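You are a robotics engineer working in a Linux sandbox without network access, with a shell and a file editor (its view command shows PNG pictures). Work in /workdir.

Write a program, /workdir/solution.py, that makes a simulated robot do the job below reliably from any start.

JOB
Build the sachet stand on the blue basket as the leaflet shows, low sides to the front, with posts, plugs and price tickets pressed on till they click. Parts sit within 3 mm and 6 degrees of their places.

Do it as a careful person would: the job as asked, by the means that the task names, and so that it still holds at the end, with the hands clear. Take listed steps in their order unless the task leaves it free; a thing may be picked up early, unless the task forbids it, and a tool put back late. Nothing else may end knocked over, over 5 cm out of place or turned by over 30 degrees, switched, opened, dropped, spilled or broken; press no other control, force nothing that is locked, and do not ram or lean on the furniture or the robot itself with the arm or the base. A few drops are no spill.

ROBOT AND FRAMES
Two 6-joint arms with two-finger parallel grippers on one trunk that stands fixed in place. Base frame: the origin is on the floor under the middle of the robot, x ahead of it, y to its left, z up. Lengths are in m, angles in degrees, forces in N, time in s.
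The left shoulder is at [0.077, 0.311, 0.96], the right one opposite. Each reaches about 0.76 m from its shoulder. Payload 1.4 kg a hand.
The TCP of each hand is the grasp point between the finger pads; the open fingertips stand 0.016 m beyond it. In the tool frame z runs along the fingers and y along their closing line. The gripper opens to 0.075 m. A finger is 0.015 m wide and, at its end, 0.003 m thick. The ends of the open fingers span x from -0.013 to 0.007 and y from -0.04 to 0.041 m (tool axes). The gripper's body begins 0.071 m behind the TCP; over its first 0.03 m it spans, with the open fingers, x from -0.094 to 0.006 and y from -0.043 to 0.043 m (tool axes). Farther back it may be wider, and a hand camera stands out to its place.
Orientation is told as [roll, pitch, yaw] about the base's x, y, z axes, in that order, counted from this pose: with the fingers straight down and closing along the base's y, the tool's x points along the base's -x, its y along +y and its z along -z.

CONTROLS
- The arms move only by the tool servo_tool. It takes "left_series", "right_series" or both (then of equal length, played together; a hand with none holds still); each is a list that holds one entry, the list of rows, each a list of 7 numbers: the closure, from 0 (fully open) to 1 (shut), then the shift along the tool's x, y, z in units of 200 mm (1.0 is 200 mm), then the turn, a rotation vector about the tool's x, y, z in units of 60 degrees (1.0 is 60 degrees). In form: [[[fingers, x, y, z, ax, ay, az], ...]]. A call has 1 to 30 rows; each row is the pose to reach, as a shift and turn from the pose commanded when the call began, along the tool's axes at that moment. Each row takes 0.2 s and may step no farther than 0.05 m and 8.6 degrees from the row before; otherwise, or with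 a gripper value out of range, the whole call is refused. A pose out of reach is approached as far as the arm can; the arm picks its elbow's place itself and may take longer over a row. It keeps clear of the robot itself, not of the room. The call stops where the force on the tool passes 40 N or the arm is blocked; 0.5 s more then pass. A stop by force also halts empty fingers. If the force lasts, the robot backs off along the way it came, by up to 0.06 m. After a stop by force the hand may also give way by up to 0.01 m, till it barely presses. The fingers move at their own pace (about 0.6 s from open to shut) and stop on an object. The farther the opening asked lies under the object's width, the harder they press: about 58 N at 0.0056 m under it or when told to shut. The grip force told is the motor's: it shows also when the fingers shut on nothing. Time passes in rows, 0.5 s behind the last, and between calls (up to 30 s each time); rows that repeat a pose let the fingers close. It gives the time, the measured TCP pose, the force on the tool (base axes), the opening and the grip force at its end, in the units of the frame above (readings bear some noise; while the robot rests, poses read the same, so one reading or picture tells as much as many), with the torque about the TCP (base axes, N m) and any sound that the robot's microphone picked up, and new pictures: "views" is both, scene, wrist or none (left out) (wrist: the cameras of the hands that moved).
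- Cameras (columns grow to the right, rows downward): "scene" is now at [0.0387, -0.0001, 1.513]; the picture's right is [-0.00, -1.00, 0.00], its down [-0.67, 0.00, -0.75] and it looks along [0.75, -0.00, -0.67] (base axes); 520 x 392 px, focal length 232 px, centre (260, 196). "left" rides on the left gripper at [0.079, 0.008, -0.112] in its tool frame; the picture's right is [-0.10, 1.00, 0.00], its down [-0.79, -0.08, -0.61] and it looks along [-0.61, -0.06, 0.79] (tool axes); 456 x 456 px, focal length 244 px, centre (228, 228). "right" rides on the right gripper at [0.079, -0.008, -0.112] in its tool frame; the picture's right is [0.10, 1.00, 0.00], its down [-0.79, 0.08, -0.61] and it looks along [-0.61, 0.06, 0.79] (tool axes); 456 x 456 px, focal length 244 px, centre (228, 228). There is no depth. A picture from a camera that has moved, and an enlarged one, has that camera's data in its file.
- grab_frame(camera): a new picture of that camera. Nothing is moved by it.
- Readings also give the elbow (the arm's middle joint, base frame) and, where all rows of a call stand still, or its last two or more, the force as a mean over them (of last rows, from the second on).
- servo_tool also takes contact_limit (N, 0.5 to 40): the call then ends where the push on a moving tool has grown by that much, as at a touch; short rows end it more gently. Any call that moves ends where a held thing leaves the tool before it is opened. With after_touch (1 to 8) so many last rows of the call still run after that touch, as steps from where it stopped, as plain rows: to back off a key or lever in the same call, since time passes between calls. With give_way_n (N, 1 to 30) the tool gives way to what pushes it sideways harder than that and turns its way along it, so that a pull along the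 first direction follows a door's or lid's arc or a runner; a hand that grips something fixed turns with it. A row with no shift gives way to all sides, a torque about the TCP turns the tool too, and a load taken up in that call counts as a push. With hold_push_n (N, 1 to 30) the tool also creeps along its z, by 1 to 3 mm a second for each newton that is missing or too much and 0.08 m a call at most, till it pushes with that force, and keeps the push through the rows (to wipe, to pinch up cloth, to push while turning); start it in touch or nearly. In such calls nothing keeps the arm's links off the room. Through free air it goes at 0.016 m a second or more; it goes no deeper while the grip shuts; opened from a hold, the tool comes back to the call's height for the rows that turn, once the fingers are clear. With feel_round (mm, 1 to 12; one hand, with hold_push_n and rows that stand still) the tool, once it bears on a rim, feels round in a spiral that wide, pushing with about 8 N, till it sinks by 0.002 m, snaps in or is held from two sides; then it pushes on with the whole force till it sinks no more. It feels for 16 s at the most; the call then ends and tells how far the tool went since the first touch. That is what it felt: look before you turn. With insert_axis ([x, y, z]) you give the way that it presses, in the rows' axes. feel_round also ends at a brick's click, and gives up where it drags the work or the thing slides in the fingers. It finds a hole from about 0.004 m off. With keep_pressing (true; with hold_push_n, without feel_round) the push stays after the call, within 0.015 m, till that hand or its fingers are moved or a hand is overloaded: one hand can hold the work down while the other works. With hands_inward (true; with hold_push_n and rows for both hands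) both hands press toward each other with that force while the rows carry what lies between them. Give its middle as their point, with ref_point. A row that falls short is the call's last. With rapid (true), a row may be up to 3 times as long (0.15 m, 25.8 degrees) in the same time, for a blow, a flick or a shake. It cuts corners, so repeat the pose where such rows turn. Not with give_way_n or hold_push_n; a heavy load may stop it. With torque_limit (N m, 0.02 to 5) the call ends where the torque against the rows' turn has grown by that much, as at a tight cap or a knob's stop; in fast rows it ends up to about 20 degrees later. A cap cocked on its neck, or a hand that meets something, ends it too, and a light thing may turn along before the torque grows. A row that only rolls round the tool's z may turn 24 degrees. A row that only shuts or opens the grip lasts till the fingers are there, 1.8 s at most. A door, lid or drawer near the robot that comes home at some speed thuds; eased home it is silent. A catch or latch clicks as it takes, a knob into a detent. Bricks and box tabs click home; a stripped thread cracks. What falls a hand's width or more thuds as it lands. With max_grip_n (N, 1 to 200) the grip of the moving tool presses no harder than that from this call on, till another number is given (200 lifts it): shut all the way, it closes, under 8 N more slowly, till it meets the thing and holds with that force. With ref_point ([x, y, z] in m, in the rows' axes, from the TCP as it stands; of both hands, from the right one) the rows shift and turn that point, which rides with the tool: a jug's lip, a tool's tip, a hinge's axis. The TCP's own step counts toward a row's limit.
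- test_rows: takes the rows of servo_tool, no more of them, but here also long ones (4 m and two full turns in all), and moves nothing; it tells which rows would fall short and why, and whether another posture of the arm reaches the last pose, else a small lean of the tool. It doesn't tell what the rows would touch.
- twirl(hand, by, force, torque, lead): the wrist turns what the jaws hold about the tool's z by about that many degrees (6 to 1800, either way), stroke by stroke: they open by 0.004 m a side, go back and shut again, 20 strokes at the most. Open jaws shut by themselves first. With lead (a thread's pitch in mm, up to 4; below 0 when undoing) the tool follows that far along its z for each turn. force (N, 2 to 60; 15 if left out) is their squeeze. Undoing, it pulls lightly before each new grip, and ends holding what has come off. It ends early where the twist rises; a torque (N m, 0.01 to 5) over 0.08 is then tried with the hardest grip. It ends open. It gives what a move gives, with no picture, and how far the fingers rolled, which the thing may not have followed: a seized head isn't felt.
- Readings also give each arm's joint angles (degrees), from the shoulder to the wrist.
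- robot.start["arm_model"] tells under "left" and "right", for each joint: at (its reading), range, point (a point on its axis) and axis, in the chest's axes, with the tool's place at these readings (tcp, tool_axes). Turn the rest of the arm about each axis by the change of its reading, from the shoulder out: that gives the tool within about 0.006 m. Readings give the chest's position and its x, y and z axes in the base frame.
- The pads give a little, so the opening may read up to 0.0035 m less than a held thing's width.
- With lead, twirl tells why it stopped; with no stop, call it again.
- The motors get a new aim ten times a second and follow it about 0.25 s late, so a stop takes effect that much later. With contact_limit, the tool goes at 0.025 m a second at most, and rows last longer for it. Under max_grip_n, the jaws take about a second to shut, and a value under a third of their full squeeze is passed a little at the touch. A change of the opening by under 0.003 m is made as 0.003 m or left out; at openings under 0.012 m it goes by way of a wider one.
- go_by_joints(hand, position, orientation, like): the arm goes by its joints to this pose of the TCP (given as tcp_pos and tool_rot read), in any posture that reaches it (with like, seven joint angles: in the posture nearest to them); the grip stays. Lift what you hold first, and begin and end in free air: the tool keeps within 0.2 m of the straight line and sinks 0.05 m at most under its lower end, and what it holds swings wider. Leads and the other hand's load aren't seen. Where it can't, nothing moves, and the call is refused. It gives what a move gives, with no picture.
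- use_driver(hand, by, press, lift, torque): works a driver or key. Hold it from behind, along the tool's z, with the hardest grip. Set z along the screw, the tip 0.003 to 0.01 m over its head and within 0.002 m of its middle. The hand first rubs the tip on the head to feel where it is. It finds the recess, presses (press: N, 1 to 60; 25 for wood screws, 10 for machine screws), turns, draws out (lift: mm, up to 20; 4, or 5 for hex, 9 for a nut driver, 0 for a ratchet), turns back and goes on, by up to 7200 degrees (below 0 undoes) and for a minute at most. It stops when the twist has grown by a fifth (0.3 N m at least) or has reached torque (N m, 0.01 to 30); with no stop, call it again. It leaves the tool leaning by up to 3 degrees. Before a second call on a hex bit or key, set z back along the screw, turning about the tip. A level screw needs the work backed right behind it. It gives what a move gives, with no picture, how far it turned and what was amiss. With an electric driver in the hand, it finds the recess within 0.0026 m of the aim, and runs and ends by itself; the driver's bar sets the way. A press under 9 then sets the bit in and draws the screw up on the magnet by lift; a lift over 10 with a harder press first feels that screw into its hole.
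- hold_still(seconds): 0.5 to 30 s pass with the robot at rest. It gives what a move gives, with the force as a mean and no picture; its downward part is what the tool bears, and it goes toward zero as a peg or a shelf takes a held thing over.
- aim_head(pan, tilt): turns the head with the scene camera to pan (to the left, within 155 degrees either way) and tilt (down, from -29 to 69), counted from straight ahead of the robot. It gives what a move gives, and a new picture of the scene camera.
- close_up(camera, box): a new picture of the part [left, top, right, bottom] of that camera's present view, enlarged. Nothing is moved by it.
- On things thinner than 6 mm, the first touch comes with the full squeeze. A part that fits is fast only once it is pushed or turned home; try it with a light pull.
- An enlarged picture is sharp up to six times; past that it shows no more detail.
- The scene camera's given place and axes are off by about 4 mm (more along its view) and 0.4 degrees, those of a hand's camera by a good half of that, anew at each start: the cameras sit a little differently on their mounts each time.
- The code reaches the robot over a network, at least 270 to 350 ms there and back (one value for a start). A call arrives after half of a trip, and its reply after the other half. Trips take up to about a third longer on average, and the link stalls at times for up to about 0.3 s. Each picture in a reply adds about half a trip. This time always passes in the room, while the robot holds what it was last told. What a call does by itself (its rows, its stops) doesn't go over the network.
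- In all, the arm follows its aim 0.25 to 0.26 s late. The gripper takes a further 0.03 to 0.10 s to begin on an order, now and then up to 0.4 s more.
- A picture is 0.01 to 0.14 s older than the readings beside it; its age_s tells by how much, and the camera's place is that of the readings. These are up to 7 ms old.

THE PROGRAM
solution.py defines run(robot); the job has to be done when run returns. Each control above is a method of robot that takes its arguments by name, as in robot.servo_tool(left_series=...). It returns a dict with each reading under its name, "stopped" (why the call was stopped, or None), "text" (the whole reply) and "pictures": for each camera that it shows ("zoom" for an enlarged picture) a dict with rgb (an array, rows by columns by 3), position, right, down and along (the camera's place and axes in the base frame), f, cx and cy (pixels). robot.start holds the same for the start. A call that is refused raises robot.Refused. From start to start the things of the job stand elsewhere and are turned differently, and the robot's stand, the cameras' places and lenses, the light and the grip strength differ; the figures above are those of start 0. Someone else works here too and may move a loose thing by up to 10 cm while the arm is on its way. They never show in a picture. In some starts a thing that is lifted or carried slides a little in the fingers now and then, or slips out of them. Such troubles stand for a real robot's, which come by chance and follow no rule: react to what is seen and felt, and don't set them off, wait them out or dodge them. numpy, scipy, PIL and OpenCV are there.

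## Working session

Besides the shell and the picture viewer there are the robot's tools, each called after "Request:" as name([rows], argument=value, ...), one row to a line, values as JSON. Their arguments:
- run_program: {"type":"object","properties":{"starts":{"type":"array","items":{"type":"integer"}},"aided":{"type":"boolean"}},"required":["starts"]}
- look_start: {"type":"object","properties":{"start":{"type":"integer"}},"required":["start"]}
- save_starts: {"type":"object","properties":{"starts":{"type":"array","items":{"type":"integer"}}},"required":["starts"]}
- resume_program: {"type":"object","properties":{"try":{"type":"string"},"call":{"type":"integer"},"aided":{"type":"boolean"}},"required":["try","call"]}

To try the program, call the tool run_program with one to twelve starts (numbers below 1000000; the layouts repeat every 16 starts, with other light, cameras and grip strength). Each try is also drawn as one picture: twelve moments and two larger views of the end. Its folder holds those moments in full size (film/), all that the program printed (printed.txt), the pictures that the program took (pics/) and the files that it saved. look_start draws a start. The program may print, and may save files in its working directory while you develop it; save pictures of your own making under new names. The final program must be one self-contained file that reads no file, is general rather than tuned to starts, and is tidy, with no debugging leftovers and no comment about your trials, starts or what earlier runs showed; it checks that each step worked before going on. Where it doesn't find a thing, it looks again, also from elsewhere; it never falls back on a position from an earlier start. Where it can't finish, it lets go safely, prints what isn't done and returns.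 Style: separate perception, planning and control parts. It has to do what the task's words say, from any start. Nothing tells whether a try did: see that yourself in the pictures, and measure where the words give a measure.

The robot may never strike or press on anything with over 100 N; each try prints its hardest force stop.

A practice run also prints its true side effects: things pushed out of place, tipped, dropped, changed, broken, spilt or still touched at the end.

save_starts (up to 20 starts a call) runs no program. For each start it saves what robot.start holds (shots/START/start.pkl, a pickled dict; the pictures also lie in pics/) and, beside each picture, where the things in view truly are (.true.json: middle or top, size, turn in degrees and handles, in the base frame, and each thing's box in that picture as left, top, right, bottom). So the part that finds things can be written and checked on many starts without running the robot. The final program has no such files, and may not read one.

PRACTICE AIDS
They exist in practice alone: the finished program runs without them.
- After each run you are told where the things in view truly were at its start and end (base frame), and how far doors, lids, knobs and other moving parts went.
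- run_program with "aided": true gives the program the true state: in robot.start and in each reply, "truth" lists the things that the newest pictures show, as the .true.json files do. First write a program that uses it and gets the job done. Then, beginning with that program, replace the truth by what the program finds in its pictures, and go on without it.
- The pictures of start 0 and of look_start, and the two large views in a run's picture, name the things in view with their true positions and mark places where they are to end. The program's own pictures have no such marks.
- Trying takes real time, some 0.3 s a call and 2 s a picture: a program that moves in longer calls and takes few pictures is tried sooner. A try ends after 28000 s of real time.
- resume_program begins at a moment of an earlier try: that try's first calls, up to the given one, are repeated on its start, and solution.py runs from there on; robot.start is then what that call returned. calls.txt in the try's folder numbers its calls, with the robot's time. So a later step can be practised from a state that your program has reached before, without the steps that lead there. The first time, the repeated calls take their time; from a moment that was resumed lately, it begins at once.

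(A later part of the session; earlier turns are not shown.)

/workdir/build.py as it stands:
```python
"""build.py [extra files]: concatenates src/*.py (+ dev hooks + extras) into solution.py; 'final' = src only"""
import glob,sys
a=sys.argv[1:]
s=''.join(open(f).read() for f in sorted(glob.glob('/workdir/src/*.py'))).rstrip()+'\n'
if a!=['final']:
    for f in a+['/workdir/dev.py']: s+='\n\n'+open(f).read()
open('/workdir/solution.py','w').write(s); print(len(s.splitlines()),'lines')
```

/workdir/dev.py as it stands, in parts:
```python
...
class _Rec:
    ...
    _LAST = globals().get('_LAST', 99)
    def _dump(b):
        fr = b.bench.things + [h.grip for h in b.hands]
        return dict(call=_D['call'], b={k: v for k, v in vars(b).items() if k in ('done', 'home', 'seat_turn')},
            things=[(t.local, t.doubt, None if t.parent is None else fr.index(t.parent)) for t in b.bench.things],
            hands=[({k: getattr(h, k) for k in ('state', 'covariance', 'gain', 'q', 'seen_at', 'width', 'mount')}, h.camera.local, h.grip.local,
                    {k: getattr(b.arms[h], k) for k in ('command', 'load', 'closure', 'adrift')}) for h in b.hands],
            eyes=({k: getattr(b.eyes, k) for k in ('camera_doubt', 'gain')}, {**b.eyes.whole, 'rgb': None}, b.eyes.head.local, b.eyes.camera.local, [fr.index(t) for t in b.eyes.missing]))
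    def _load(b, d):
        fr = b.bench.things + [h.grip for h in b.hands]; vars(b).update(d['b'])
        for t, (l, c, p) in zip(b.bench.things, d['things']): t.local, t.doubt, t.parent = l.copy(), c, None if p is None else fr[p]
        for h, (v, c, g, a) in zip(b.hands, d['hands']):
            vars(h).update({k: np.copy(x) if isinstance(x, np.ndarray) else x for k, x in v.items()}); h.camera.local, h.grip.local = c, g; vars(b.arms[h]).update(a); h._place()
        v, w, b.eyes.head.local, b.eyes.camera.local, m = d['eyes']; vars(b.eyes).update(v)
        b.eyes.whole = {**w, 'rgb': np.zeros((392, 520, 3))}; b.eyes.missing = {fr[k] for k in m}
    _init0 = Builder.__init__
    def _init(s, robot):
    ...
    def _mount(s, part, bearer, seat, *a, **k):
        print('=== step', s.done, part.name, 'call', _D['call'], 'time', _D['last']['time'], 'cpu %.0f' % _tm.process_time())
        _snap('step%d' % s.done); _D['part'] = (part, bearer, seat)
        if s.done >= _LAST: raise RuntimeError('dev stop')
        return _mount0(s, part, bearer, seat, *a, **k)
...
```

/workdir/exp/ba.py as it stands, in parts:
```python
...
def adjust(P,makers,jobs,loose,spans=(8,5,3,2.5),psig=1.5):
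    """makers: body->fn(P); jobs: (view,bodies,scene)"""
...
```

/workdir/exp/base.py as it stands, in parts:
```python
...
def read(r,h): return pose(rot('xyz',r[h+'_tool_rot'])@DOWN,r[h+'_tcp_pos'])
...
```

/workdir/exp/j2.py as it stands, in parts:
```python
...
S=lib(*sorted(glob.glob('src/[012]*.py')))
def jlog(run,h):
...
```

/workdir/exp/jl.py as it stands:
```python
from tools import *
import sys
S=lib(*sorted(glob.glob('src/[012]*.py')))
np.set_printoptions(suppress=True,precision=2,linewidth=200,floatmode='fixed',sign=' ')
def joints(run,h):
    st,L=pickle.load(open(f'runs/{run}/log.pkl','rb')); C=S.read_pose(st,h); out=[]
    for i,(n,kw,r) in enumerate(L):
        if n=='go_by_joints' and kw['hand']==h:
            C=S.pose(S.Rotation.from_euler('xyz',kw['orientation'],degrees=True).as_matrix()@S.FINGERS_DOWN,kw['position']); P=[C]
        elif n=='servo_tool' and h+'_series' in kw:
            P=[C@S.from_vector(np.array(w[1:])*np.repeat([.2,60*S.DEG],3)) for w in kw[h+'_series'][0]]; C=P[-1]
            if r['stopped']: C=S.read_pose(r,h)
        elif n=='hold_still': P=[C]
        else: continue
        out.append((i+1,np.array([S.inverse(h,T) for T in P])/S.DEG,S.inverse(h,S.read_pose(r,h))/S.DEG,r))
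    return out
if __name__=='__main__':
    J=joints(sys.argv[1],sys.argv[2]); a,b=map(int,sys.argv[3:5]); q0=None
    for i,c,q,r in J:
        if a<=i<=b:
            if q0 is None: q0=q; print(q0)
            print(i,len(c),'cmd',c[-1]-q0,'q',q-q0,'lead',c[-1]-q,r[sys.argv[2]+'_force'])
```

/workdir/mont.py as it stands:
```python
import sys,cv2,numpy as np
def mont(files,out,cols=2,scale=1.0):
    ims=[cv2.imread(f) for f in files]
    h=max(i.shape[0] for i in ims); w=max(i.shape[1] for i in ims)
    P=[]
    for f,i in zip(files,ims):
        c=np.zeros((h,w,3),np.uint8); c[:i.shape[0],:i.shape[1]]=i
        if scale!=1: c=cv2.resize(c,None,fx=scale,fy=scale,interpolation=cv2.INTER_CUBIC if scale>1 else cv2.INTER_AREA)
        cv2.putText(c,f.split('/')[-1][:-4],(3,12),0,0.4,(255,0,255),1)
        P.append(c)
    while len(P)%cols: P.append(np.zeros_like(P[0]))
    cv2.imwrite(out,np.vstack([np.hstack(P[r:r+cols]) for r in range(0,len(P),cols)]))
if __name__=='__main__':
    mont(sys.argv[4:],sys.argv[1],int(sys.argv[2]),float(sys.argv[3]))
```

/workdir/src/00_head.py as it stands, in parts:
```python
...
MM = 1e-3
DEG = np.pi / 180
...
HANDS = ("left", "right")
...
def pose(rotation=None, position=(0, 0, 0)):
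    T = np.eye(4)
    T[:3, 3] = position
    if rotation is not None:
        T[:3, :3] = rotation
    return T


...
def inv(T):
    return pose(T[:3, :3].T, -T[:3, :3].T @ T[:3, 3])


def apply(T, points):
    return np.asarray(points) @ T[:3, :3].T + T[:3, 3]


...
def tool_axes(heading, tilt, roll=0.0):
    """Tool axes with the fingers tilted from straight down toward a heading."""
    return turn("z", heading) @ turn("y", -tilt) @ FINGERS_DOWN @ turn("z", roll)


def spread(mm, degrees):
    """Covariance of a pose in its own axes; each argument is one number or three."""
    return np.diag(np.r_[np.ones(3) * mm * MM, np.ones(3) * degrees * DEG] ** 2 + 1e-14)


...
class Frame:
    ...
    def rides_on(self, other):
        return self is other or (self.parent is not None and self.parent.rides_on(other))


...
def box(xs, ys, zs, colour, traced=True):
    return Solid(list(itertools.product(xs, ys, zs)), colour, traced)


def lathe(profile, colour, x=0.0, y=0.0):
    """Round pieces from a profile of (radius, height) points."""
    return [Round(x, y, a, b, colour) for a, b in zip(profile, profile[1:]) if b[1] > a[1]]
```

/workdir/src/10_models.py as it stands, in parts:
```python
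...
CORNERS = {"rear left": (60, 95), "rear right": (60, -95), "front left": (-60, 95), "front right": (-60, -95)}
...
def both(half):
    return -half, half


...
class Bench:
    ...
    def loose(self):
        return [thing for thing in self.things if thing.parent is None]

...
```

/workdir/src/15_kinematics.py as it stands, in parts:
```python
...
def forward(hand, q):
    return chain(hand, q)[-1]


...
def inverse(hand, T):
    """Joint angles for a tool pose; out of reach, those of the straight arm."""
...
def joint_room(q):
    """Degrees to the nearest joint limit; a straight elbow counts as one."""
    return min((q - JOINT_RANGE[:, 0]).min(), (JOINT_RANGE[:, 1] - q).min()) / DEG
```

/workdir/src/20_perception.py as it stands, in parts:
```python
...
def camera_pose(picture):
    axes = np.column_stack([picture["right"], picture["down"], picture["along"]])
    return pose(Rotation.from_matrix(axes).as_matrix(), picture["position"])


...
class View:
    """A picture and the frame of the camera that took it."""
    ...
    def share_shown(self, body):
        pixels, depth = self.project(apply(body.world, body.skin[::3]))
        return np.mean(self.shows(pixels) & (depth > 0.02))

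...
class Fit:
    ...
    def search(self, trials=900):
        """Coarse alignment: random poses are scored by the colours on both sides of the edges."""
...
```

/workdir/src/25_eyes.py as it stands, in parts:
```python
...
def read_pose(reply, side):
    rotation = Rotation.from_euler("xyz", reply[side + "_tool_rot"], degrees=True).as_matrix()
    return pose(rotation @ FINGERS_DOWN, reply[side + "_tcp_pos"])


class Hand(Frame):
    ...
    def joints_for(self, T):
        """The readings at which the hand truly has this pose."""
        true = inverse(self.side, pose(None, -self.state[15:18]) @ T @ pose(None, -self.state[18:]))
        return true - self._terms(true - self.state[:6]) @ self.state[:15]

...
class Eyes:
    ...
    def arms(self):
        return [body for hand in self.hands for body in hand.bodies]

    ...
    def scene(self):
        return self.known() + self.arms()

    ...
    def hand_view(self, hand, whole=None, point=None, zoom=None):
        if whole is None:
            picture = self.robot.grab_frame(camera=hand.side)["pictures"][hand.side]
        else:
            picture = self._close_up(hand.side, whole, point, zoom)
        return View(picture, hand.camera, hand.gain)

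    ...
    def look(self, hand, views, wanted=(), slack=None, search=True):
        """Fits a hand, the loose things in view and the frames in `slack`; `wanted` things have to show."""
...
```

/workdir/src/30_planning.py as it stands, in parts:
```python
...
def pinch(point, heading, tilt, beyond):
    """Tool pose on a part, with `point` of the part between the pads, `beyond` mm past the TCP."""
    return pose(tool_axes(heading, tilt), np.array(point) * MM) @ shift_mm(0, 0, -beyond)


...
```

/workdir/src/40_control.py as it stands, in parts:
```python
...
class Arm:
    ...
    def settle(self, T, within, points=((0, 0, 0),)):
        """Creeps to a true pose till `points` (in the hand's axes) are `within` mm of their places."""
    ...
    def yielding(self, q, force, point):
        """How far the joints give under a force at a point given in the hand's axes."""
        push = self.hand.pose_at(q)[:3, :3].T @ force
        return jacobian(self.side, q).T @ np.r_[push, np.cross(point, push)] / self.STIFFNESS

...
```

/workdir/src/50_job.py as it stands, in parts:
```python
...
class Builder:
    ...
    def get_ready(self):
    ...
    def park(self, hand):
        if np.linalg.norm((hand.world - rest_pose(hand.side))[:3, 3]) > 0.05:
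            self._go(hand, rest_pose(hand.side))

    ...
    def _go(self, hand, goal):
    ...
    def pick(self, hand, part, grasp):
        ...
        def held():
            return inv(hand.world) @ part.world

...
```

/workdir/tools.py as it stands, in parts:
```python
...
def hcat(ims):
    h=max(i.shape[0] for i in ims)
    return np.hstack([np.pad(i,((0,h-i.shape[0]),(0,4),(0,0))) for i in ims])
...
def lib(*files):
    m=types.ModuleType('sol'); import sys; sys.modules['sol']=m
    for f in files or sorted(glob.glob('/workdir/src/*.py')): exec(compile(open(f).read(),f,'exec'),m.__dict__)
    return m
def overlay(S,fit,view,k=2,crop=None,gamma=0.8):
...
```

```bash
cd /workdir && cat > exp/e6.py <<'EOF'
def run(robot):
    b=Builder(robot); b.get_ready(); L,R=b.hands
    part=[t for t in b.bench.things if t.name=='red ticket'][0]
    b.pick(R,part,pinch((0,0,28),0,28,9))
    b._go(R,pose(tool_axes(0,28),(0.45,-0.06,0.93)))
    def aim(point,heading,tilt,dist):
        Rt=tool_axes(heading,tilt); C=pose(Rt)@L.camera.local
        return pose(Rt,point-C[:3,2]*dist-C[:3,3])
    c=apply(part.world,(0,0,0.008)); T=aim(c,-90,52,0.25); print(L.joints_for(T)/DEG)
    b._go(L,T); b.arms[L].settle(T,2)
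    w=b.eyes.hand_view(L); v=b.eyes.hand_view(L,w,c,5)
    _pk.dump(dict(T=part.world,C=L.camera.world),open('side.pkl','wb'))
    b.park(L); b.park(R)
    for x in (55,-55):
        c=apply(b.bench.stand.world,(x*MM,0,0.025)); T=aim(c,0,0,0.2); print(L.joints_for(T)/DEG)
        if joint_room(L.joints_for(T))<8: T=aim(c,0,20,0.22)
        b._go(L,T); w=b.eyes.hand_view(L); v=b.eyes.hand_view(L,w,c,5); b.eyes.look(L,[w,v])
EOF
./py build.py exp/e6.py
```

```text
1703 lines
```

Request:
run_program(starts=[3])

```text
start 3: the program ran to its end; ended at 165 s after 46 calls; force stops 0; side effects: stand red ticket is still touched; picture: runs/013_start3/film.png
truly, at the start (base frame, m): blue basket middle [0.593, -0.05, 0.762], turned -83.0 degrees; basket divider middle [0.479, -0.209, 0.774], turned -89.0 degrees; red basket middle [0.685, 0.211, 0.762], turned -81.0 degrees; basket divider middle [0.48, -0.249, 0.774], turned -89.0 degrees; green basket middle [0.651, -0.351, 0.762], turned -84.0 degrees; basket divider middle [0.48, -0.289, 0.774], turned -89.0 degrees; header sign middle [0.759, -0.108, 0.781], turned -84.0 degrees; blue price ticket middle [0.466, -0.133, 0.769], turned -89.0 degrees; blue post middle [0.435, 0.239, 0.788], turned -66.0 degrees; blue post middle [0.451, 0.203, 0.788], turned -66.0 degrees; blue post middle [0.468, 0.166, 0.788], turned -66.0 degrees; blue post middle [0.484, 0.13, 0.788], turned -66.0 degrees; red price ticket middle [0.463, -0.017, 0.769], turned -89.0 degrees; red post middle [0.476, 0.257, 0.788], turned -66.0 degrees; red post middle [0.492, 0.221, 0.788], turned -66.0 degrees; red post middle [0.508, 0.184, 0.788], turned -66.0 degrees
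truly, at the end (base frame, m): blue basket middle [0.593, -0.05, 0.762], turned -83.0 degrees; basket divider middle [0.479, -0.209, 0.774], turned -89.0 degrees; red basket middle [0.685, 0.211, 0.762], turned -81.0 degrees; basket divider middle [0.48, -0.249, 0.774], turned -89.0 degrees; green basket middle [0.651, -0.351, 0.762], turned -84.0 degrees; basket divider middle [0.48, -0.289, 0.774], turned -89.0 degrees; header sign middle [0.759, -0.108, 0.781], turned -84.0 degrees; blue price ticket middle [0.466, -0.133, 0.769], turned -88.0 degrees; blue post middle [0.435, 0.239, 0.788], turned -66.0 degrees; blue post middle [0.451, 0.203, 0.788], turned -66.0 degrees; blue post middle [0.468, 0.166, 0.788], turned -66.0 degrees; blue post middle [0.484, 0.13, 0.788], turned -66.0 degrees; red price ticket middle [0.293, -0.447, 0.984], turned -90.0 degrees; red post middle [0.476, 0.257, 0.788], turned -66.0 degrees; red post middle [0.492, 0.221, 0.788], turned -66.0 degrees; red post middle [0.508, 0.184, 0.788], turned -66.0 degrees
```

```bash
cd /workdir && tail -8 runs/013_start3/printed.txt | cut -c1-200; f=$(ls runs/013_start3/pics/*zoom.png | tail -3); echo $f; ./py mont.py pics/m.png 3 1.2 $f
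```

```text
  File "solution.py", line 1589, in run
    b._go(L,T); w=b.eyes.hand_view(L); v=b.eyes.hand_view(L,w,c,5); b.eyes.look(L,[w,v])
    ~~~~~^^^^^
  File "solution.py", line 1403, in _go
    raise Trouble(f"there is no free way for the {hand.side} hand")
<run_path>.Trouble: there is no free way for the left hand

calls 46 pics 16 real 206 s cpu 81                                                                                                                                                                      
runs/013_start3/pics/046_zoom.png runs/013_start3/pics/047_zoom.png runs/013_start3/pics/055_zoom.png
```

View /workdir/pics/m.png

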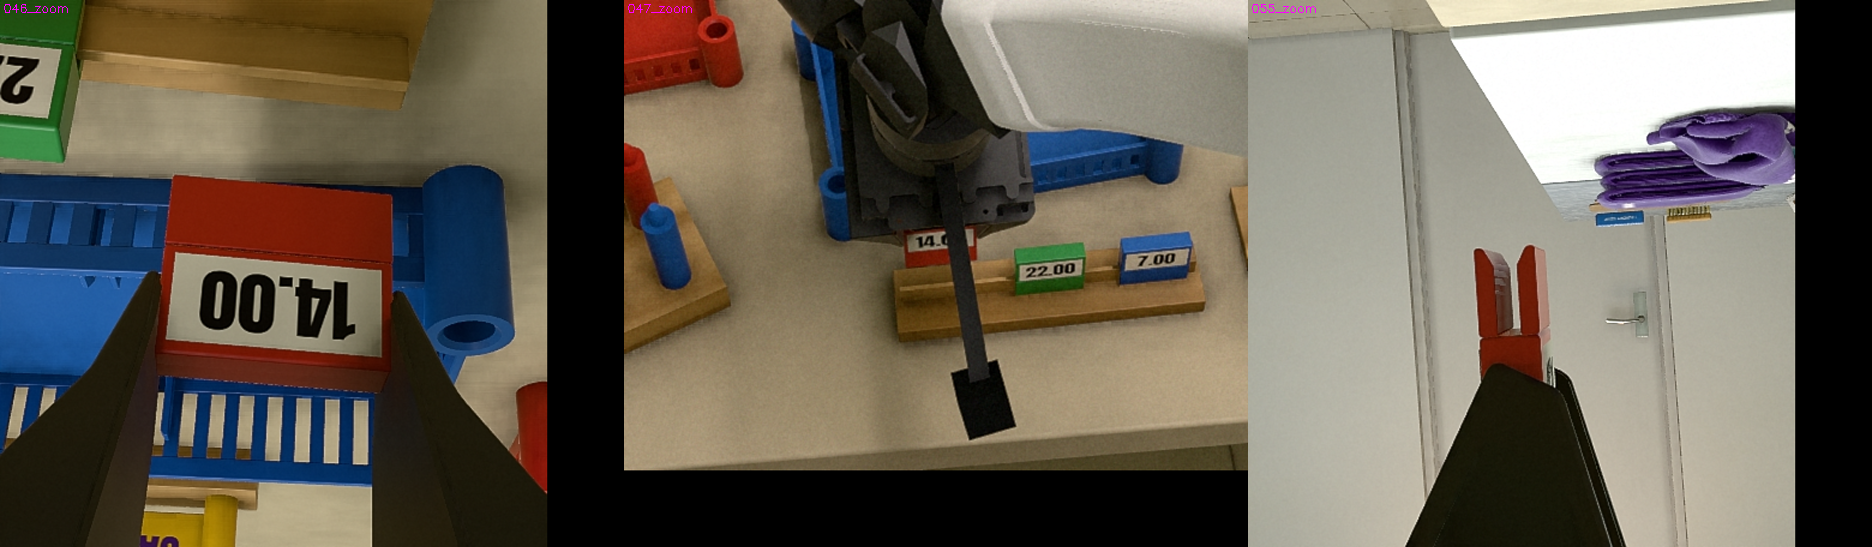

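```bash
cd /workdir && cat > exp/ins.py <<'EOF'
import sys,re
# summary of insertions: ins.py kind runs...
kind=sys.argv[1]
for run in sys.argv[2:]:
    run=run.replace('runs/','')
    txt=open(f'/workdir/runs/{run}/printed.txt').read()
    for blk in txt.split('=== step')[1:]:
        head=blk.split('\n')[0].split()
        if head[2]!=kind: continue
        m=re.search(r'hold (\w)\w+ .*tilt (\d+)',blk); o=[]
        for l in blk.split('\n'):
            k=re.match(r'     (\w+)( \d+)? c(\d+) \[(.*?)\]',l)
            if k and k[1]!='bear' and k[1]!='fingers' and any(map(float,k[4].split())): o.append(k[1][:3]+'('+','.join('%.1f'%float(v) for v in k[4].split())+')')
            if k and k[1]=='bear' and snap: o.append('SNAP'+k[2])
            snap='heard: snap' in l
            if 'again' in l: o.append('!'+l[:40])
        print(run[9:],head[0],m[1]+m[2] if m else '-',' '.join(o).replace('-0.0','0').replace('.0','')[:330])
EOF
for k in ticket divider basket header plug; do echo $k; ./py exp/ins.py $k runs/012_* | grep -v "not where" ; done; ./py exp/ins.py post runs/012_*
```

```text
ticket
0 0 l36 see(-2.8,-3.2,40.3) see(-1.5,2,19.6) set(-0.2,1,15.7) shi(-1.5,1.8,7.1) shi(-1.1,1.2,1.6) see(-1,2.3,2.9) SNAP 7 see(-1,-0.2,1.6) shi(-1,-0.2,1.6)
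10 0 r24 see(-0.4,-0.3,42.8) see(-0.7,-1.4,21.6) set(-0.2,-0.2,15.5) shi(-1.5,-0.4,6.3) shi(-1.4,0.2,2.1) see(-0.5,0.1,2.5) SNAP 10 see(-0.6,-0.1,1.5) shi(-0.6,-0.1,1.5)
12 0 l32 see(-1.1,-1.2,40.1) see(1.3,1.9,23) set(0,-0.4,18.1) shi(-0.7,0,10.6) shi(0.1,-0.4,0.9) see(-0.6,-0.1,2.5) SNAP 7 see(-0.7,0,1.3) shi(-0.7,0,1.3)
12 7 l36 
14 0 r20 
3 0 r24 see(-0.1,-1.1,39.5) see(-2.4,0.6,19.4) set(0.5,-0.4,18.1) shi(0.7,-0.5,10.6) shi(1.2,-0.1,2.3) see(-0.4,0.2,2.5) SNAP 10 see(-0.4,-0.2,1.2) shi(-0.4,-0.2,1.2)
3 7 r32 see(-2.4,-0.6,42.6) see(0.5,-2.5,19.2) set(0.2,0.5,15.8) shi(-1.2,1.1,3.6) shi(-1.3,1,2) see(-0.4,-0.3,2.2) SNAP 4 see(-0.1,-0.2,1) shi(-0.1,-0.2,1)
3 14 r40 see(-1.3,0,41.5) see(-1.2,-0.7,22) set(-0.1,0.5,16.3) shi(1.2,0.6,14.9) shi(2.7,0.7,14.6) shi(3.8,1.2,14.8) !the green ticket did not go in; looking 
3 14 - see(1.9,-1.8,39.1) see(0.7,-1,22.3) set(-0.5,0.5,16.5) shi(-0.5,0.3,10.5) shi(-0.1,0.1,2.9) see(-0.8,0.3,2.8) SNAP 16 see(-0.2,-0.2,1.1) shi(-0.2,-0.2,1.1)
4 0 r24 see(0.5,-2.6,38.8) see(-2,-2.2,15.4) set(0,0.2,18.1) shi(-0.5,0.2,10.5) shi(-0.1,0.4,2) see(0,0.2,2.4) SNAP 10 see(-0.3,-0.1,1.2) shi(-0.3,-0.1,1.2)
divider
0 1 - 
10 1 - see(-16.6,-13.8,32.3)
12 1 r40 see(0.5,1.5,44.7) see(-0.2,1.3,34.4) set(-0.9,0.1,27.4) shi(-0.3,0.5,24.8) shi(0.1,0.8,0.1) see(0.2,0,-0.1) shi(0.2,0,-0.1)
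3 1 r36 see(-0.5,0.8,34.4) set(0.3,-0.1,27.5) shi(-1.5,-0.9,24.4) shi(2.3,0.3,19.7) shi(8.1,2.3,-0.1) see(0.5,0.2,-0.1) shi(0.5,0.2,-0.1)
3 8 r40 see(-1.1,-0.1,30.3) set(-0.7,0.3,27.6) shi(-0.7,0.3,22.2) shi(0.4,0.7,1.2) see(0.2,-0.1,1) shi(0.2,-0.1,1)
3 15 r48 see(-2.7,-0.2,30.4) set(-0.2,-0.2,29.8) shi(0.9,-0.1,23.6) shi(0.4,-0.5,4.5) see(0.2,-0.2,-0.1) shi(0.2,-0.2,-0.1)
4 1 - see(6.1,1.6,39.5) set(10.7,4.7,36.8) shi(15.4,7,35.9) !the white divider did not go in; looking
4 1 - 
basket
12 6 l48 see(-1,3.9,32.8) see(-3.3,2.4,13.6) set(-0.1,1,14.4) shi(-0.4,0.5,5.1) shi(-0.8,1,1) see(-0.7,0.2,0.3) shi(-0.7,0.2,0.3)
3 6 l44 see(-2.8,2.9,30.7) see(-3.2,0.8,20.2) set(-0.3,0.9,14.3) shi(1.4,1.3,8.2) shi(1.2,0.8,0.1) see(0.4,0.2,0.5) shi(0.4,0.2,0.5)
3 13 r44 see(-1,-4.3,32.4) see(-0.9,-0.7,15.2) set(-0.9,-0.7,15.2) shi(-1.3,-0.1,8.1) shi(-0.5,0.1,1.3) see(-0.1,-0.2,0.5) shi(-0.1,-0.2,0.5)
header
3 16 r68 see(0.1,-2.8,43.4) see(0.9,1.9,24.3) set(-0.3,-0.7,17.1) shi(0.6,-0.3,11.1) shi(1.3,-0.1,-0.1) see(0.3,0,0.3) shi(0.3,0,0.3)
plug
3 17 r44 see(-0.2,-1.7,36.8) see(-1.1,0.7,21.1) set(-0.2,0,15.9) shi(0,0.6,11.2) shi(0.1,1.2,4.5) see(-0.4,-0.6,4.3) SNAP 16 see(-0.6,-0.4,0.6) shi(-0.6,-0.4,0.6)
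3 18 r36 see(-1.6,-2.4,38.1) see(-2.2,0.8,21.4) set(0,-0.7,15.7) shi(0.3,-0.9,10.1) shi(0.1,-0.7,1.9) see(0,-0.1,1.8) SNAP 16 see(-0.6,0,0.7) shi(-0.6,0,0.7)
12 2 r44 see(-0.1,1.8,40.6) see(-2.2,-0.7,20.2) set(-0.1,0.6,15.7) shi(-1.4,0.8,6.3) shi(-1.8,0.7,1.6) see(0.5,0,1.7) SNAP 13 see(-0.4,-0.2,0.6) shi(-0.4,-0.2,0.6)
12 3 r40 see(-1.4,-1.6,19) set(-0.8,0.6,14.7) shi(-0.7,0.7,6.5) shi(-0.4,1.4,1.5) see(0.8,-0.3,1.3) SNAP 10 see(0.1,-0.5,-0.2) shi(0.1,-0.5,-0.2)
12 4 l52 see(-0.3,1.1,42.6) see(-2.1,0.6,17.7) set(0.8,-0.8,15) shi(0.7,-0.6,9) shi(1.1,-0.6,1) see(0.8,-0.5,1.4) SNAP 16 see(-0.4,0.1,0.3) shi(-0.4,0.1,0.3)
12 5 l28 see(2.3,3.2,37.8) see(-1,-0.1,18.6) set(0,-0.6,17.5) shi(0.3,-1,9.5) shi(0.9,-0.7,1.1) see(1.9,-0.2,1.2) SNAP 13 see(1.5,0.1,-1.2) shi(1.5,0.1,-1.2)
3 2 r44 see(2,1.9,43.5) see(0.1,0,20.7) set(1.1,0,14.9) shi(-1,0.2,4.8) shi(-0.3,0.1,1.5) see(-0.4,-0.3,1.4) SNAP 13 see(-0.2,0,0.4) shi(-0.2,0,0.4)
3 3 r40 see(-3.5,-1.9,19.5) set(-0.2,-1.1,15.5) shi(0.9,-0.6,8.1) shi(0.7,-0.5,1) see(0.9,-1,1) SNAP 16 see(-0.1,-0.7,0.3) shi(-0.1,-0.7,0.3)
3 4 l48 see(-2.1,3.3,34.6) see(-0.8,-0.9,21.4) set(-1,0.6,14.2) shi(-0.2,-0.2,9.7) shi(0.9,-0.2,1.5) see(0.5,-0.2,1.6) SNAP 16 see(-0.6,0.6,0.7) shi(-0.6,0.6,0.7)
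3 5 l24 see(2.3,1.8,37.5) see(-1.2,0.4,19.5) set(-0.1,1.1,15.6) shi(0.5,0,7.1) shi(0.6,0,-0.1) see(1.2,-0.8,0.3) SNAP 10 see(1.1,-0.6,-1.4) shi(1.1,-0.6,-1.4)
3 9 r52 see(-1.2,3.8,43.2) see(0.4,-1.5,20.3) set(0.1,0,16.5) shi(0.9,0.9,10.3) shi(2.1,1,1.7) see(0.3,-0.3,2.1) SNAP 13 see(-0.4,-0.1,0.1) shi(-0.4,-0.1,0.1)
3 10 r52 see(0.6,3.2,44) see(-0.7,-1.5,19.3) set(-0.3,0.7,15.9) shi(-0.7,0.9,5.7) shi(-0.3,1,1.4) see(0,-0.4,1.5) SNAP 13 see(-0.2,-0.3,0.5) shi(-0.2,-0.3,0.5)
3 11 l52 see(1.4,2.2,36.9) see(-0.5,-0.1,20.7) set(0,0.4,15.8) shi(-0.2,-0.3,5.8) shi(0.2,-0.9,2.3) see(0.1,-0.7,3.2) SNAP 16 see(-0.4,0.3,0.4) shi(-0.4,0.3,0.4)
3 12 l36 see(1.8,-1.2,38.1) see(-0.8,-1.2,23.2) set(-0.6,1,15.3) shi(0,0.2,8.8) shi(0.3,0,0.7) see(0.6,0,1.1) SNAP 16 see(0.4,0.5,-0.2) shi(0.4,0.5,-0.2)
```

```bash
cd /workdir && grep -E "^     (seen|settle|shift)" runs/012_start4/printed.txt | head -5; ./py exp/jl.py 012_start4 right 33 47; ./py exp/jl.py 012_start4 right 90 99;  ./py exp/jl.py 012_start12 left 282 290
```

```text
     seen c42 [ 0.5 -2.6 38.8] [ 0.8 -0.1  0.1] F 
     seen c46 [-2.  -2.2 15.4] [-0.3  0.5 -0.3] F 
     settle c48 [-0.   0.2 18.1] [-0.   0.  -0.1] F [2.5, 1.3, -0.7]
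     shift c49 [-0.5  0.2 10.5] [ 0.2  0.  -0.2] F [-0.5, 0.7, 1.6]
     shift c50 [-0.1  0.4  2. ] [ 0.1 -0.1 -0.1] F [1.4, 1.2, 2.7]
[ 21.25  37.93  99.39  16.16   6.65  19.48]
33 2 cmd [-0.03 -1.13  0.56 -0.18 -0.12  0.17] q [ 0.00  0.00  0.00  0.00  0.00  0.00] lead [-0.03 -1.13  0.56 -0.18 -0.12  0.17] [4.4, 1.5, -0.6]
35 6 cmd [-0.03 -2.16 -0.98  1.73 -0.12  0.17] q [ 0.02 -0.96 -0.48  1.12  0.01 -0.04] lead [-0.04 -1.20 -0.50  0.61 -0.14  0.21] [-0.2, 0.4, -2.4]
36 6 cmd [-0.08 -3.30 -1.66  3.87 -0.16  0.26] q [-0.01 -2.13 -1.13  3.36  0.00  0.09] lead [-0.07 -1.17 -0.54  0.52 -0.16  0.17] [0.0, -0.3, -2.1]
37 9 cmd [-0.02 -5.99 -3.88  8.65 -0.17 -0.08] q [ 0.03 -4.63 -3.52  8.25 -0.02  0.05] lead [-0.05 -1.36 -0.36  0.40 -0.15 -0.12] [-0.2, -0.2, -2.5]
41 27 cmd [ 10.76  19.76 -45.72  28.80   4.94  11.24] q [ 10.44  18.50 -44.33  27.55   4.30  10.56] lead [ 0.32  1.26 -1.39  1.25  0.64  0.68] [-6.4, -3.8, -0.5]
43 10 cmd [ 11.25  20.19 -40.85  23.03   5.63  11.57] q [ 10.91  19.83 -41.61  24.01   5.00  11.18] lead [ 0.33  0.36  0.76 -0.98  0.63  0.39] [1.5, 0.6, 1.0]
47 10 cmd [ 10.61  21.24 -43.74  25.19   4.03  11.09] q [ 10.68  20.61 -43.50  24.90   4.64  11.11] lead [-0.07  0.63 -0.24  0.29 -0.62 -0.02] [-6.8, -4.5, 0.2]
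[-2.98 29.19 74.08 52.72  1.65 -2.82]
90 30 cmd [ 0.34  0.53 -0.35 -0.86  0.68  0.22] q [ 0.00  0.00  0.00  0.00  0.00  0.00] lead [ 0.34  0.53 -0.35 -0.86  0.68  0.22] [-0.4, -0.2, -0.1]
91 30 cmd [ 28.70  30.80 -25.85 -13.06  10.82  26.90] q [ 28.43  30.26 -25.85 -12.44  10.27  26.44] lead [ 0.27  0.54  0.00 -0.62  0.55  0.46] [-11.6, -6.7, -1.6]
92 1 cmd [ 28.70  30.80 -25.85 -13.06  10.82  26.90] q [ 28.44  30.33 -26.03 -12.31  10.33  26.54] lead [ 0.25  0.47  0.18 -0.75  0.49  0.36] [-5.9, -3.1, -0.7]
94 8 cmd [ 28.91  31.79 -23.21 -16.33  10.40  25.92] q [ 28.68  30.92 -24.14 -15.86  10.44  26.36] lead [ 0.23  0.87  0.93 -0.47 -0.04 -0.44] [1.6, 1.7, 2.9]
97 10 cmd [ 28.93  29.55 -20.69 -17.82   9.73  26.07] q [ 28.69  29.80 -21.55 -18.29  10.32  26.27] lead [ 0.24 -0.25  0.86  0.48 -0.59 -0.20] [5.5, 2.2, 2.7]
98 5 cmd [ 28.94  30.76 -20.69 -16.87   9.59  26.50] q [ 28.73  29.76 -21.23 -18.58  10.29  26.22] lead [ 0.21  1.00  0.54  1.71 -0.70  0.28] [0.2, 0.6, 3.0]
99 7 cmd [ 28.79  31.65 -21.76 -16.62   9.48  26.80] q [ 28.69  30.44 -22.71 -17.48  10.26  26.44] lead [ 0.09  1.21  0.95  0.86 -0.79  0.36] [-2.6, -1.3, 3.4]
[-29.84  47.63  61.80  25.50 -19.07 -16.26]
282 28 cmd [-0.17 -2.15  0.25 -2.24  0.09 -0.66] q [ 0.00  0.00  0.00  0.00  0.00  0.00] lead [-0.17 -2.15  0.25 -2.24  0.09 -0.66] [6.8, -3.7, -1.9]
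284 11 cmd [-0.02  0.94  3.37 -6.15  1.58 -0.50] q [ 0.04  0.79  3.25 -3.84  0.76  0.11] lead [-0.06  0.15  0.12 -2.31  0.82 -0.61] [0.1, -0.9, 0.5]
287 6 cmd [-0.19  1.44  2.41 -6.32  1.50 -0.69] q [-0.02  1.09  3.11 -4.39  0.98  0.05] lead [-0.17  0.35 -0.70 -1.94  0.52 -0.74] [-2.2, 1.7, -0.4]
288 6 cmd [ 0.02  0.31  2.59 -6.42  1.05 -0.70] q [ 0.08  1.07  3.03 -4.45  0.80 -0.10] lead [-0.06 -0.76 -0.43 -1.97  0.25 -0.60] [-0.6, 0.1, -1.7]
289 10 cmd [ 0.02  2.07  4.15 -7.61  1.06 -0.70] q [ 0.03  1.47  4.51 -6.45  0.81 -0.04] lead [-0.01  0.60 -0.36 -1.16  0.25 -0.67] [0.9, -0.8, 0.2]
290 5 cmd [ 0.02  2.38  5.19 -8.56  1.06 -0.70] q [ 0.09  1.70  5.01 -6.97  0.88 -0.26] lead [-0.06  0.68  0.19 -1.59  0.18 -0.44] [0.8, -1.1, 1.4]
```

```bash
cd /workdir && cat > exp/j3.py <<'EOF'
from j2 import *
for run in sys.argv[1:]:
  st,log=pickle.load(open(f'runs/{run}/log.pkl','rb'))
  for h in S.HANDS:
    M=S.inv(S.read_pose(st,h))@S.camera_pose(st['pictures'][h]); L={d['n']:d for d in jlog(run,h)}; out=[]
    for n,(name,kw,r) in enumerate(log):
        if name=='grab_frame' and kw['camera']==h and n in L:
            T=S.camera_pose(r['pictures'][h])@S.inv(M); q=S.inverse(h,T)/S.DEG; d=L[n]
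            out.append((n,len(d['U']),(T-S.forward(h,d['q']*S.DEG))[:3,3]*1e3,q-d['q'],d['U'][-1]-q))
    e=np.array([np.linalg.norm(o[2]) for o in out]); print(run,h,len(e),np.percentile(e,[50,75,90,100]))
    for o in sorted(out,key=lambda o:-np.linalg.norm(o[2]))[:3]: print('  ',*o)
EOF
./py exp/j3.py 012_start3 012_start4
```

```text
012_start3 left 40 [0.48 0.58 0.67 0.7 ]
   492 17 [0.44 0.39 0.39] [ 0.02  0.01 -0.13  0.13 -0.06  0.09] [-0.17  0.55  0.92 -0.85 -0.62 -0.57]
   178 20 [0.14 0.5  0.45] [ 0.08 -0.09 -0.01  0.08  0.04  0.15] [ 0.17  0.68  0.8  -1.56  0.51  0.14]
   202 8 [0.43 0.35 0.4 ] [ 0.02  0.03 -0.15  0.11 -0.05  0.1 ] [-0.1   1.48  0.5  -0.49  0.13 -0.35]
012_start3 right 110 [0.36 0.45 0.54 0.64]
   548 10 [ 0.17  0.52 -0.33] [ 0.08  0.04 -0.02 -0.01  0.1   0.01] [-0.03 -2.35 -0.3  -0.38 -1.11  0.79]
   307 11 [-0.46  0.34  0.29] [ 0.08 -0.05  0.03  0.04  0.06  0.02] [-0.03 -1.27 -0.89  0.96 -0.33  0.44]
   125 17 [-0.39  0.09 -0.45] [ 0.02 -0.06  0.19 -0.09  0.01 -0.01] [-0.02 -1.68 -0.12  0.23 -0.02  0.03]
012_start4 left 1 [0.38 0.38 0.38 0.38]
   14 7 [-0.24  0.16  0.26] [-0.02 -0.03 -0.01  0.09 -0.08 -0.03] [-0.24  0.52 -0.4  -0.55 -0.37 -0.43]
012_start4 right 23 [0.31 0.43 0.53 4.17]
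   144 11 [-1.83 -1.04 -3.6 ] [-0.01 -1.23  3.12 -1.31  0.05  0.13] [ 0.31  0.27 -2.1   0.49  0.37  0.13]
   133 10 [ 0.26 -0.5   0.14] [-0.06  0.08 -0.2   0.12 -0.04  0.01] [ 0.3   3.07 -4.94  3.01  0.51 -0.  ]
   22 20 [ 0.07 -0.34  0.42] [-0.04 -0.06  0.01  0.04  0.01  0.04] [ 0.41  0.81  0.17 -0.91  0.75  0.61]
```

```bash
cd /workdir && cat > exp/off.py <<'EOF'
"""offline replay helpers"""
from tools import *
import sys,os
np.set_printoptions(suppress=True,precision=2,linewidth=200)
S=lib(*sorted(glob.glob('/workdir/src/*.py')))
_dev=open('/workdir/dev.py').read()
import textwrap
exec(textwrap.dedent(_dev[_dev.index('    def _dump(b)'):_dev.index('    _init0 =')]),S.__dict__)
def snaps(run):
    out={}
    with open(f'/workdir/runs/{run}/snaps.pkl','rb') as f:
        while 1:
            try: k,d=pickle.load(f); out.setdefault(k,d)
            except EOFError: return out
class Run:
    def __init__(s,run):
        s.run=run; s.start,s.log=pickle.load(open(f'/workdir/runs/{run}/log.pkl','rb')); s.snaps=snaps(run)
        files=[f for f in sorted(glob.glob(f'/workdir/runs/{run}/pics/*.png'),key=lambda f:int(os.path.basename(f).split('_')[0])) if '/000_' not in f]
        calls=[n for n,(a,kw,r) in enumerate(s.log) if r['pictures']]
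        s.files=dict(zip(calls,files)); s.ok=len(files)==len(calls)
    def pic(s,n):
        p=dict(list(s.log[n][2]['pictures'].values())[0]); p['rgb']=cv2.imread(s.files[n])[:,:,::-1].copy(); return p
    def builder(s,key):
        b=S.Builder(types.SimpleNamespace(start=s.start)); S._load(b,s.snaps[key]); return b
    def views(s,b,key):
        n=s.snaps[key]['call']-1; out=[]; hand=None
        while n in s.files:
            cam=s.log[n][1].get('camera','scene'); p=s.pic(n)
            if cam=='scene': out.insert(0,S.View(p,b.eyes.camera,b.eyes.gain))
            else: hand=b.hands[S.HANDS.index(cam)]; out.insert(0,S.View(p,hand.camera,hand.gain))
            n-=1
        return hand,out
EOF
cat > exp/j4.py <<'EOF'
import j2
from off import *
import collections
R=collections.defaultdict(list)
for run in sys.argv[1:]:
    r=Run(run); held={}
    for k,d in r.snaps.items():
        b=None
        for i,(l,c,p) in enumerate(d['things']):
            if p is not None and p>=len(d['things']) and d['hands'][p-len(d['things'])][3]['load'][0]: held.setdefault((i,p-len(d['things'])),[]).append(d)
    B=r.builder('step0')
    for (i,h),ds in held.items():
        hand=B.hands[h]; arm=B.arms[hand]; L=j2.jlog(run,hand.side); pt=ds[0]['hands'][h][3]['load'][1]
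        for a,b in zip(L,L[1:]):
            if ds[0]['call']-4<=b['n']<=ds[min(2,len(ds)-1)]['call']+1:
                y=arm.yielding(b['q']*S.DEG,S.UP,pt)/S.DEG; dq=b['q']-a['q']; e=b['U'][-1]-b['q']-np.sign(dq)*np.array([.2,.98,.42,.45,.45,.38])-[.02,-.18,.03,-.08,0,0]
                if np.abs(dq).max()<10:
                    for j in range(1,6):
                        if abs(dq[j])>.15: R[B.bench.things[i].kind,j].append((y[j],e[j]))
for k in sorted(R):
    y,e=np.array(R[k]).T; print(k,len(y),'y %.2f'%np.abs(y).mean(),'weight %.2f +- %.2f'%(y@e/(y@y),.3/np.sqrt(y@y))) if y@y>.3 else 0
EOF
./py exp/j4.py 012_start3 012_start12
```

```text
('basket', 1) 14 y 0.44 weight 1.73 +- 0.18
('basket', 2) 14 y 0.28 weight 0.51 +- 0.29
('basket', 3) 15 y 0.85 weight 1.36 +- 0.09
('basket', 4) 10 y 0.32 weight 0.71 +- 0.28
('basket', 5) 6 y 0.38 weight 1.34 +- 0.32
('divider', 1) 21 y 0.35 weight -0.17 +- 0.19
('divider', 2) 20 y 0.24 weight 0.53 +- 0.28
('divider', 3) 21 y 0.70 weight 0.02 +- 0.09
('header', 1) 3 y 0.49 weight 1.71 +- 0.36
('header', 2) 5 y 0.31 weight -1.64 +- 0.43
('header', 3) 5 y 1.08 weight 0.63 +- 0.12
('header', 4) 2 y 0.42 weight -0.05 +- 0.50
('header', 5) 2 y 0.44 weight 0.38 +- 0.49
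('plug', 1) 10 y 0.35 weight 0.47 +- 0.27
('plug', 2) 10 y 0.24 weight -1.53 +- 0.39
('plug', 3) 10 y 0.72 weight 0.16 +- 0.13
('post', 1) 47 y 0.38 weight 0.08 +- 0.11
('post', 2) 50 y 0.26 weight 0.20 +- 0.16
('post', 3) 51 y 0.74 weight 0.07 +- 0.05
('ticket', 1) 21 y 0.36 weight 0.19 +- 0.18
('ticket', 2) 21 y 0.23 weight -0.18 +- 0.28
('ticket', 3) 21 y 0.52 weight 0.23 +- 0.12
```

```bash
cd /workdir && cat > exp/t20.py <<'EOF'
import ba
from off import *
ba.S=S; box,both,lathe=S.box,S.both,S.lathe
import re
P=dict(th=4.8,w=19,top=34,foot=0,l0=15.2,l1=31.2,lw=17,lx=.2,seat=0,low=30,rim=44,wt=1.5,r=11,floor=4,rail=26,base=11.7,rw=20,rl=85,railw=1.5)
def tick(col,seated):
    def mk(P):
        z=P['seat'] if seated else 0; t=P['th']
        return [box(both(t),both(P['w']),(14+z,P['top']+z),col),box((-t,-1.8),both(P['w']),(P['foot']+z,14+z),col),box((1.8,t),both(P['w']),(P['foot']+z,14+z),col),box((-t-P['lx'],-t+1),both(P['lw']),(P['l0']+z,P['l1']+z),'white')]
    return mk
def bask(col):
    def mk(P):
        w=P['wt']; so=[box(both(60+w),both(95+w),(0,P['floor']),col)]
        for xs,ys,top in(((60-w,60+w),both(85),P['rim']),((-60-w,-60+w),both(85),P['low']),(both(50),(95-w,95+w),P['rim']),(both(50),(-95-w,-95+w),P['rim'])):
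            so+=[box(xs,ys,(P['floor'],8),col),box(xs,ys,(8,top-6),col,False),box(xs,ys,(top-6,top),col)]
        for x,y in S.CORNERS.values(): so+=lathe([(P['r'],0),(P['r'],P['rim'])],col,x,y)
        return so
    return mk
def rack(P): return [box(both(P['rw']),both(P['rl']),(0,P['base']),'wood'),box(both(P['railw']),both(82),(P['base'],P['rail']),'wood')]
jobs=[];loose={};makers={}
for run in sys.argv[1:]:
    r=Run(run); txt=open(f'runs/{run}/printed.txt').read()
    for blk in txt.split('=== step')[1:]:
        if blk.split()[2]!='ticket' or 'again' in blk or 'hold' not in blk or 'snap' not in blk: continue
        ks=[k for k in re.findall(r'fit\d+',blk) if k in r.snaps]
        for k in (ks[3],ks[-1]):
            b=r.builder(k); h,vs=r.views(b,k)
            if len(vs)<3: continue
            loose[h]=S.spread(2,.4); loose[b.eyes.camera]=S.spread(2,.2); loose[h.grip]=S.spread(1.5,1.5)
            bodies=[t for t in b.bench.things if t.kind in('ticket','basket','ticket rack')]
            for t in bodies:
                if t.parent is None: loose[t]=S.spread([2,2,0],[0,0,1])
                elif t.kind=='basket': loose[t]=S.spread([1,1,.3],[.05,.05,.3])
                elif t.parent is not h.grip: loose[t]=S.spread([.15,2,.01],[.05,.3,.1])
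                makers[t]=tick(t.colour,t.rides_on(b.bench.stand)) if t.kind=='ticket' else bask(t.colour) if t.kind=='basket' else rack
            jobs+=[(v,[t for t in bodies if v.share_shown(t)],b.eyes.scene()) for v in vs]
print(len(jobs))
fit=ba.adjust(P,makers,jobs,loose,spans=(6,4,3,2.5)); print({k:round(float(v),2) for k,v in P.items()})
cv2.imwrite('pics/m.png',hcat([overlay(S,fit,jobs[k][0],1.4) for k in(4,1,5)]))
EOF
time ./py exp/t20.py 012_start{0,3,4,10,12}
```

```text
Traceback (most recent call last):
  File "/workdir/exp/t20.py", line 26, in <module>
    for k in (ks[3],ks[-1]):
              ~~^^^
IndexError: list index out of range

real	0m7.467s
user	0m6.333s
sys	0m0.247s
```

```bash
cd /workdir && ./py - <<'EOF'
from off import *
for s in (0,3,4,10,12,14):
    r=Run(f'012_start{s}'); print(s,r.ok,len(r.snaps),list(r.snaps)[:8],os.path.getsize(f'runs/012_start{s}/snaps.pkl'))
EOF
ls runs/012_start3/pics | wc -l;  ls runs/012_start3 | wc -l; head -c 600 runs/012_start3/printed.txt; wc runs/012_start3/printed.txt
```

```text
0 True 28 ['step0', 'fit016', 'fit017', 'fit018', 'fit019', 'fit020', 'fit021', 'fit022'] 743824
3 True 169 ['step0', 'fit016', 'fit017', 'fit018', 'fit019', 'fit020', 'fit021', 'fit022'] 4105932
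4 True 28 ['step0', 'fit018', 'fit019', 'fit020', 'fit021', 'fit022', 'fit023', 'fit024'] 746500
10 True 28 ['step0', 'fit016', 'fit017', 'fit018', 'fit019', 'fit020', 'fit021', 'fit022'] 745635
12 True 78 ['step0', 'fit016', 'fit017', 'fit018', 'fit019', 'fit020', 'fit021', 'fit022'] 1960412
14 True 24 ['step0', 'fit016', 'fit017', 'fit018', 'fit019', 'fit020', 'fit021', 'fit022'] 646974
522
183
   fit001 c8 p3 0.2s 0.98/228 | blue b 0.98/228 11.3
   fit002 c9 p4 0.2s 0.99/215 | red ba 0.99/215 13.5
   fit003 c10 p5 0.2s 0.91/177 | green  0.91/177 9.2
   fit004 c10 p5 0.2s 0.79/196 | header 0.79/196 6.7
   fit005 c11 p6 0.5s 0.96/410 | post r 0.96/410 8.7
   fit006 c11 p6 0.2s 0.83/234 | ticket 0.83/234 6.7
   fit007 c11 p6 0.2s 0.90/371 | divide 0.90/371 6.7
   fit008 c11 p6 0.1s 0.84/94 | plug r 0.84/94 5.2
   fit009 c11 p6 1.6s 0.93/4095 | scene camera [  2.6   2.  -10.6][ 0.2 -0.2  0.2] | blue b 0.98/634 1.4 | red ba 0.98/461 5.8 | green  0.93/257 2.4 | header 0.85/380 3.4 | post   563 10301 55137 runs/012_start3/printed.txt
```

```bash
cd /workdir && sed -i "s/'snap' not in blk/'heard: snap' not in blk/" exp/t20.py && time ./py exp/t20.py 012_start{0,3,4,10,12}
```

```text
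36
6 15264 0.8347746331236897 0.28562530408346565
4 14708 0.9033859124286103 0.2684828019549723
3 14875 0.8948571428571429 0.2688496100999898
2.5 14872 0.8951048951048951 0.2689529926008437
th=4.7 w=18.9 top=33.2 foot=-0.0 l0=15.8 l1=31.2 lw=17.1 lx=0.6 seat=0.3 low=29.4 rim=43.9 wt=1.4 r=10.9 floor=4.0 rail=23.3 base=11.1 rw=20.0 rl=85.0 railw=1.3
{'th': 4.71, 'w': 18.9, 'top': 33.22, 'foot': -0.05, 'l0': 15.75, 'l1': 31.2, 'lw': 17.07, 'lx': 0.58, 'seat': 0.32, 'low': 29.4, 'rim': 43.88, 'wt': 1.35, 'r': 10.89, 'floor': 4.03, 'rail': 23.34, 'base': 11.1, 'rw': 19.97, 'rl': 85.02, 'railw': 1.3}
real	1m11.870s
user	1m9.831s
sys	0m1.660s
```

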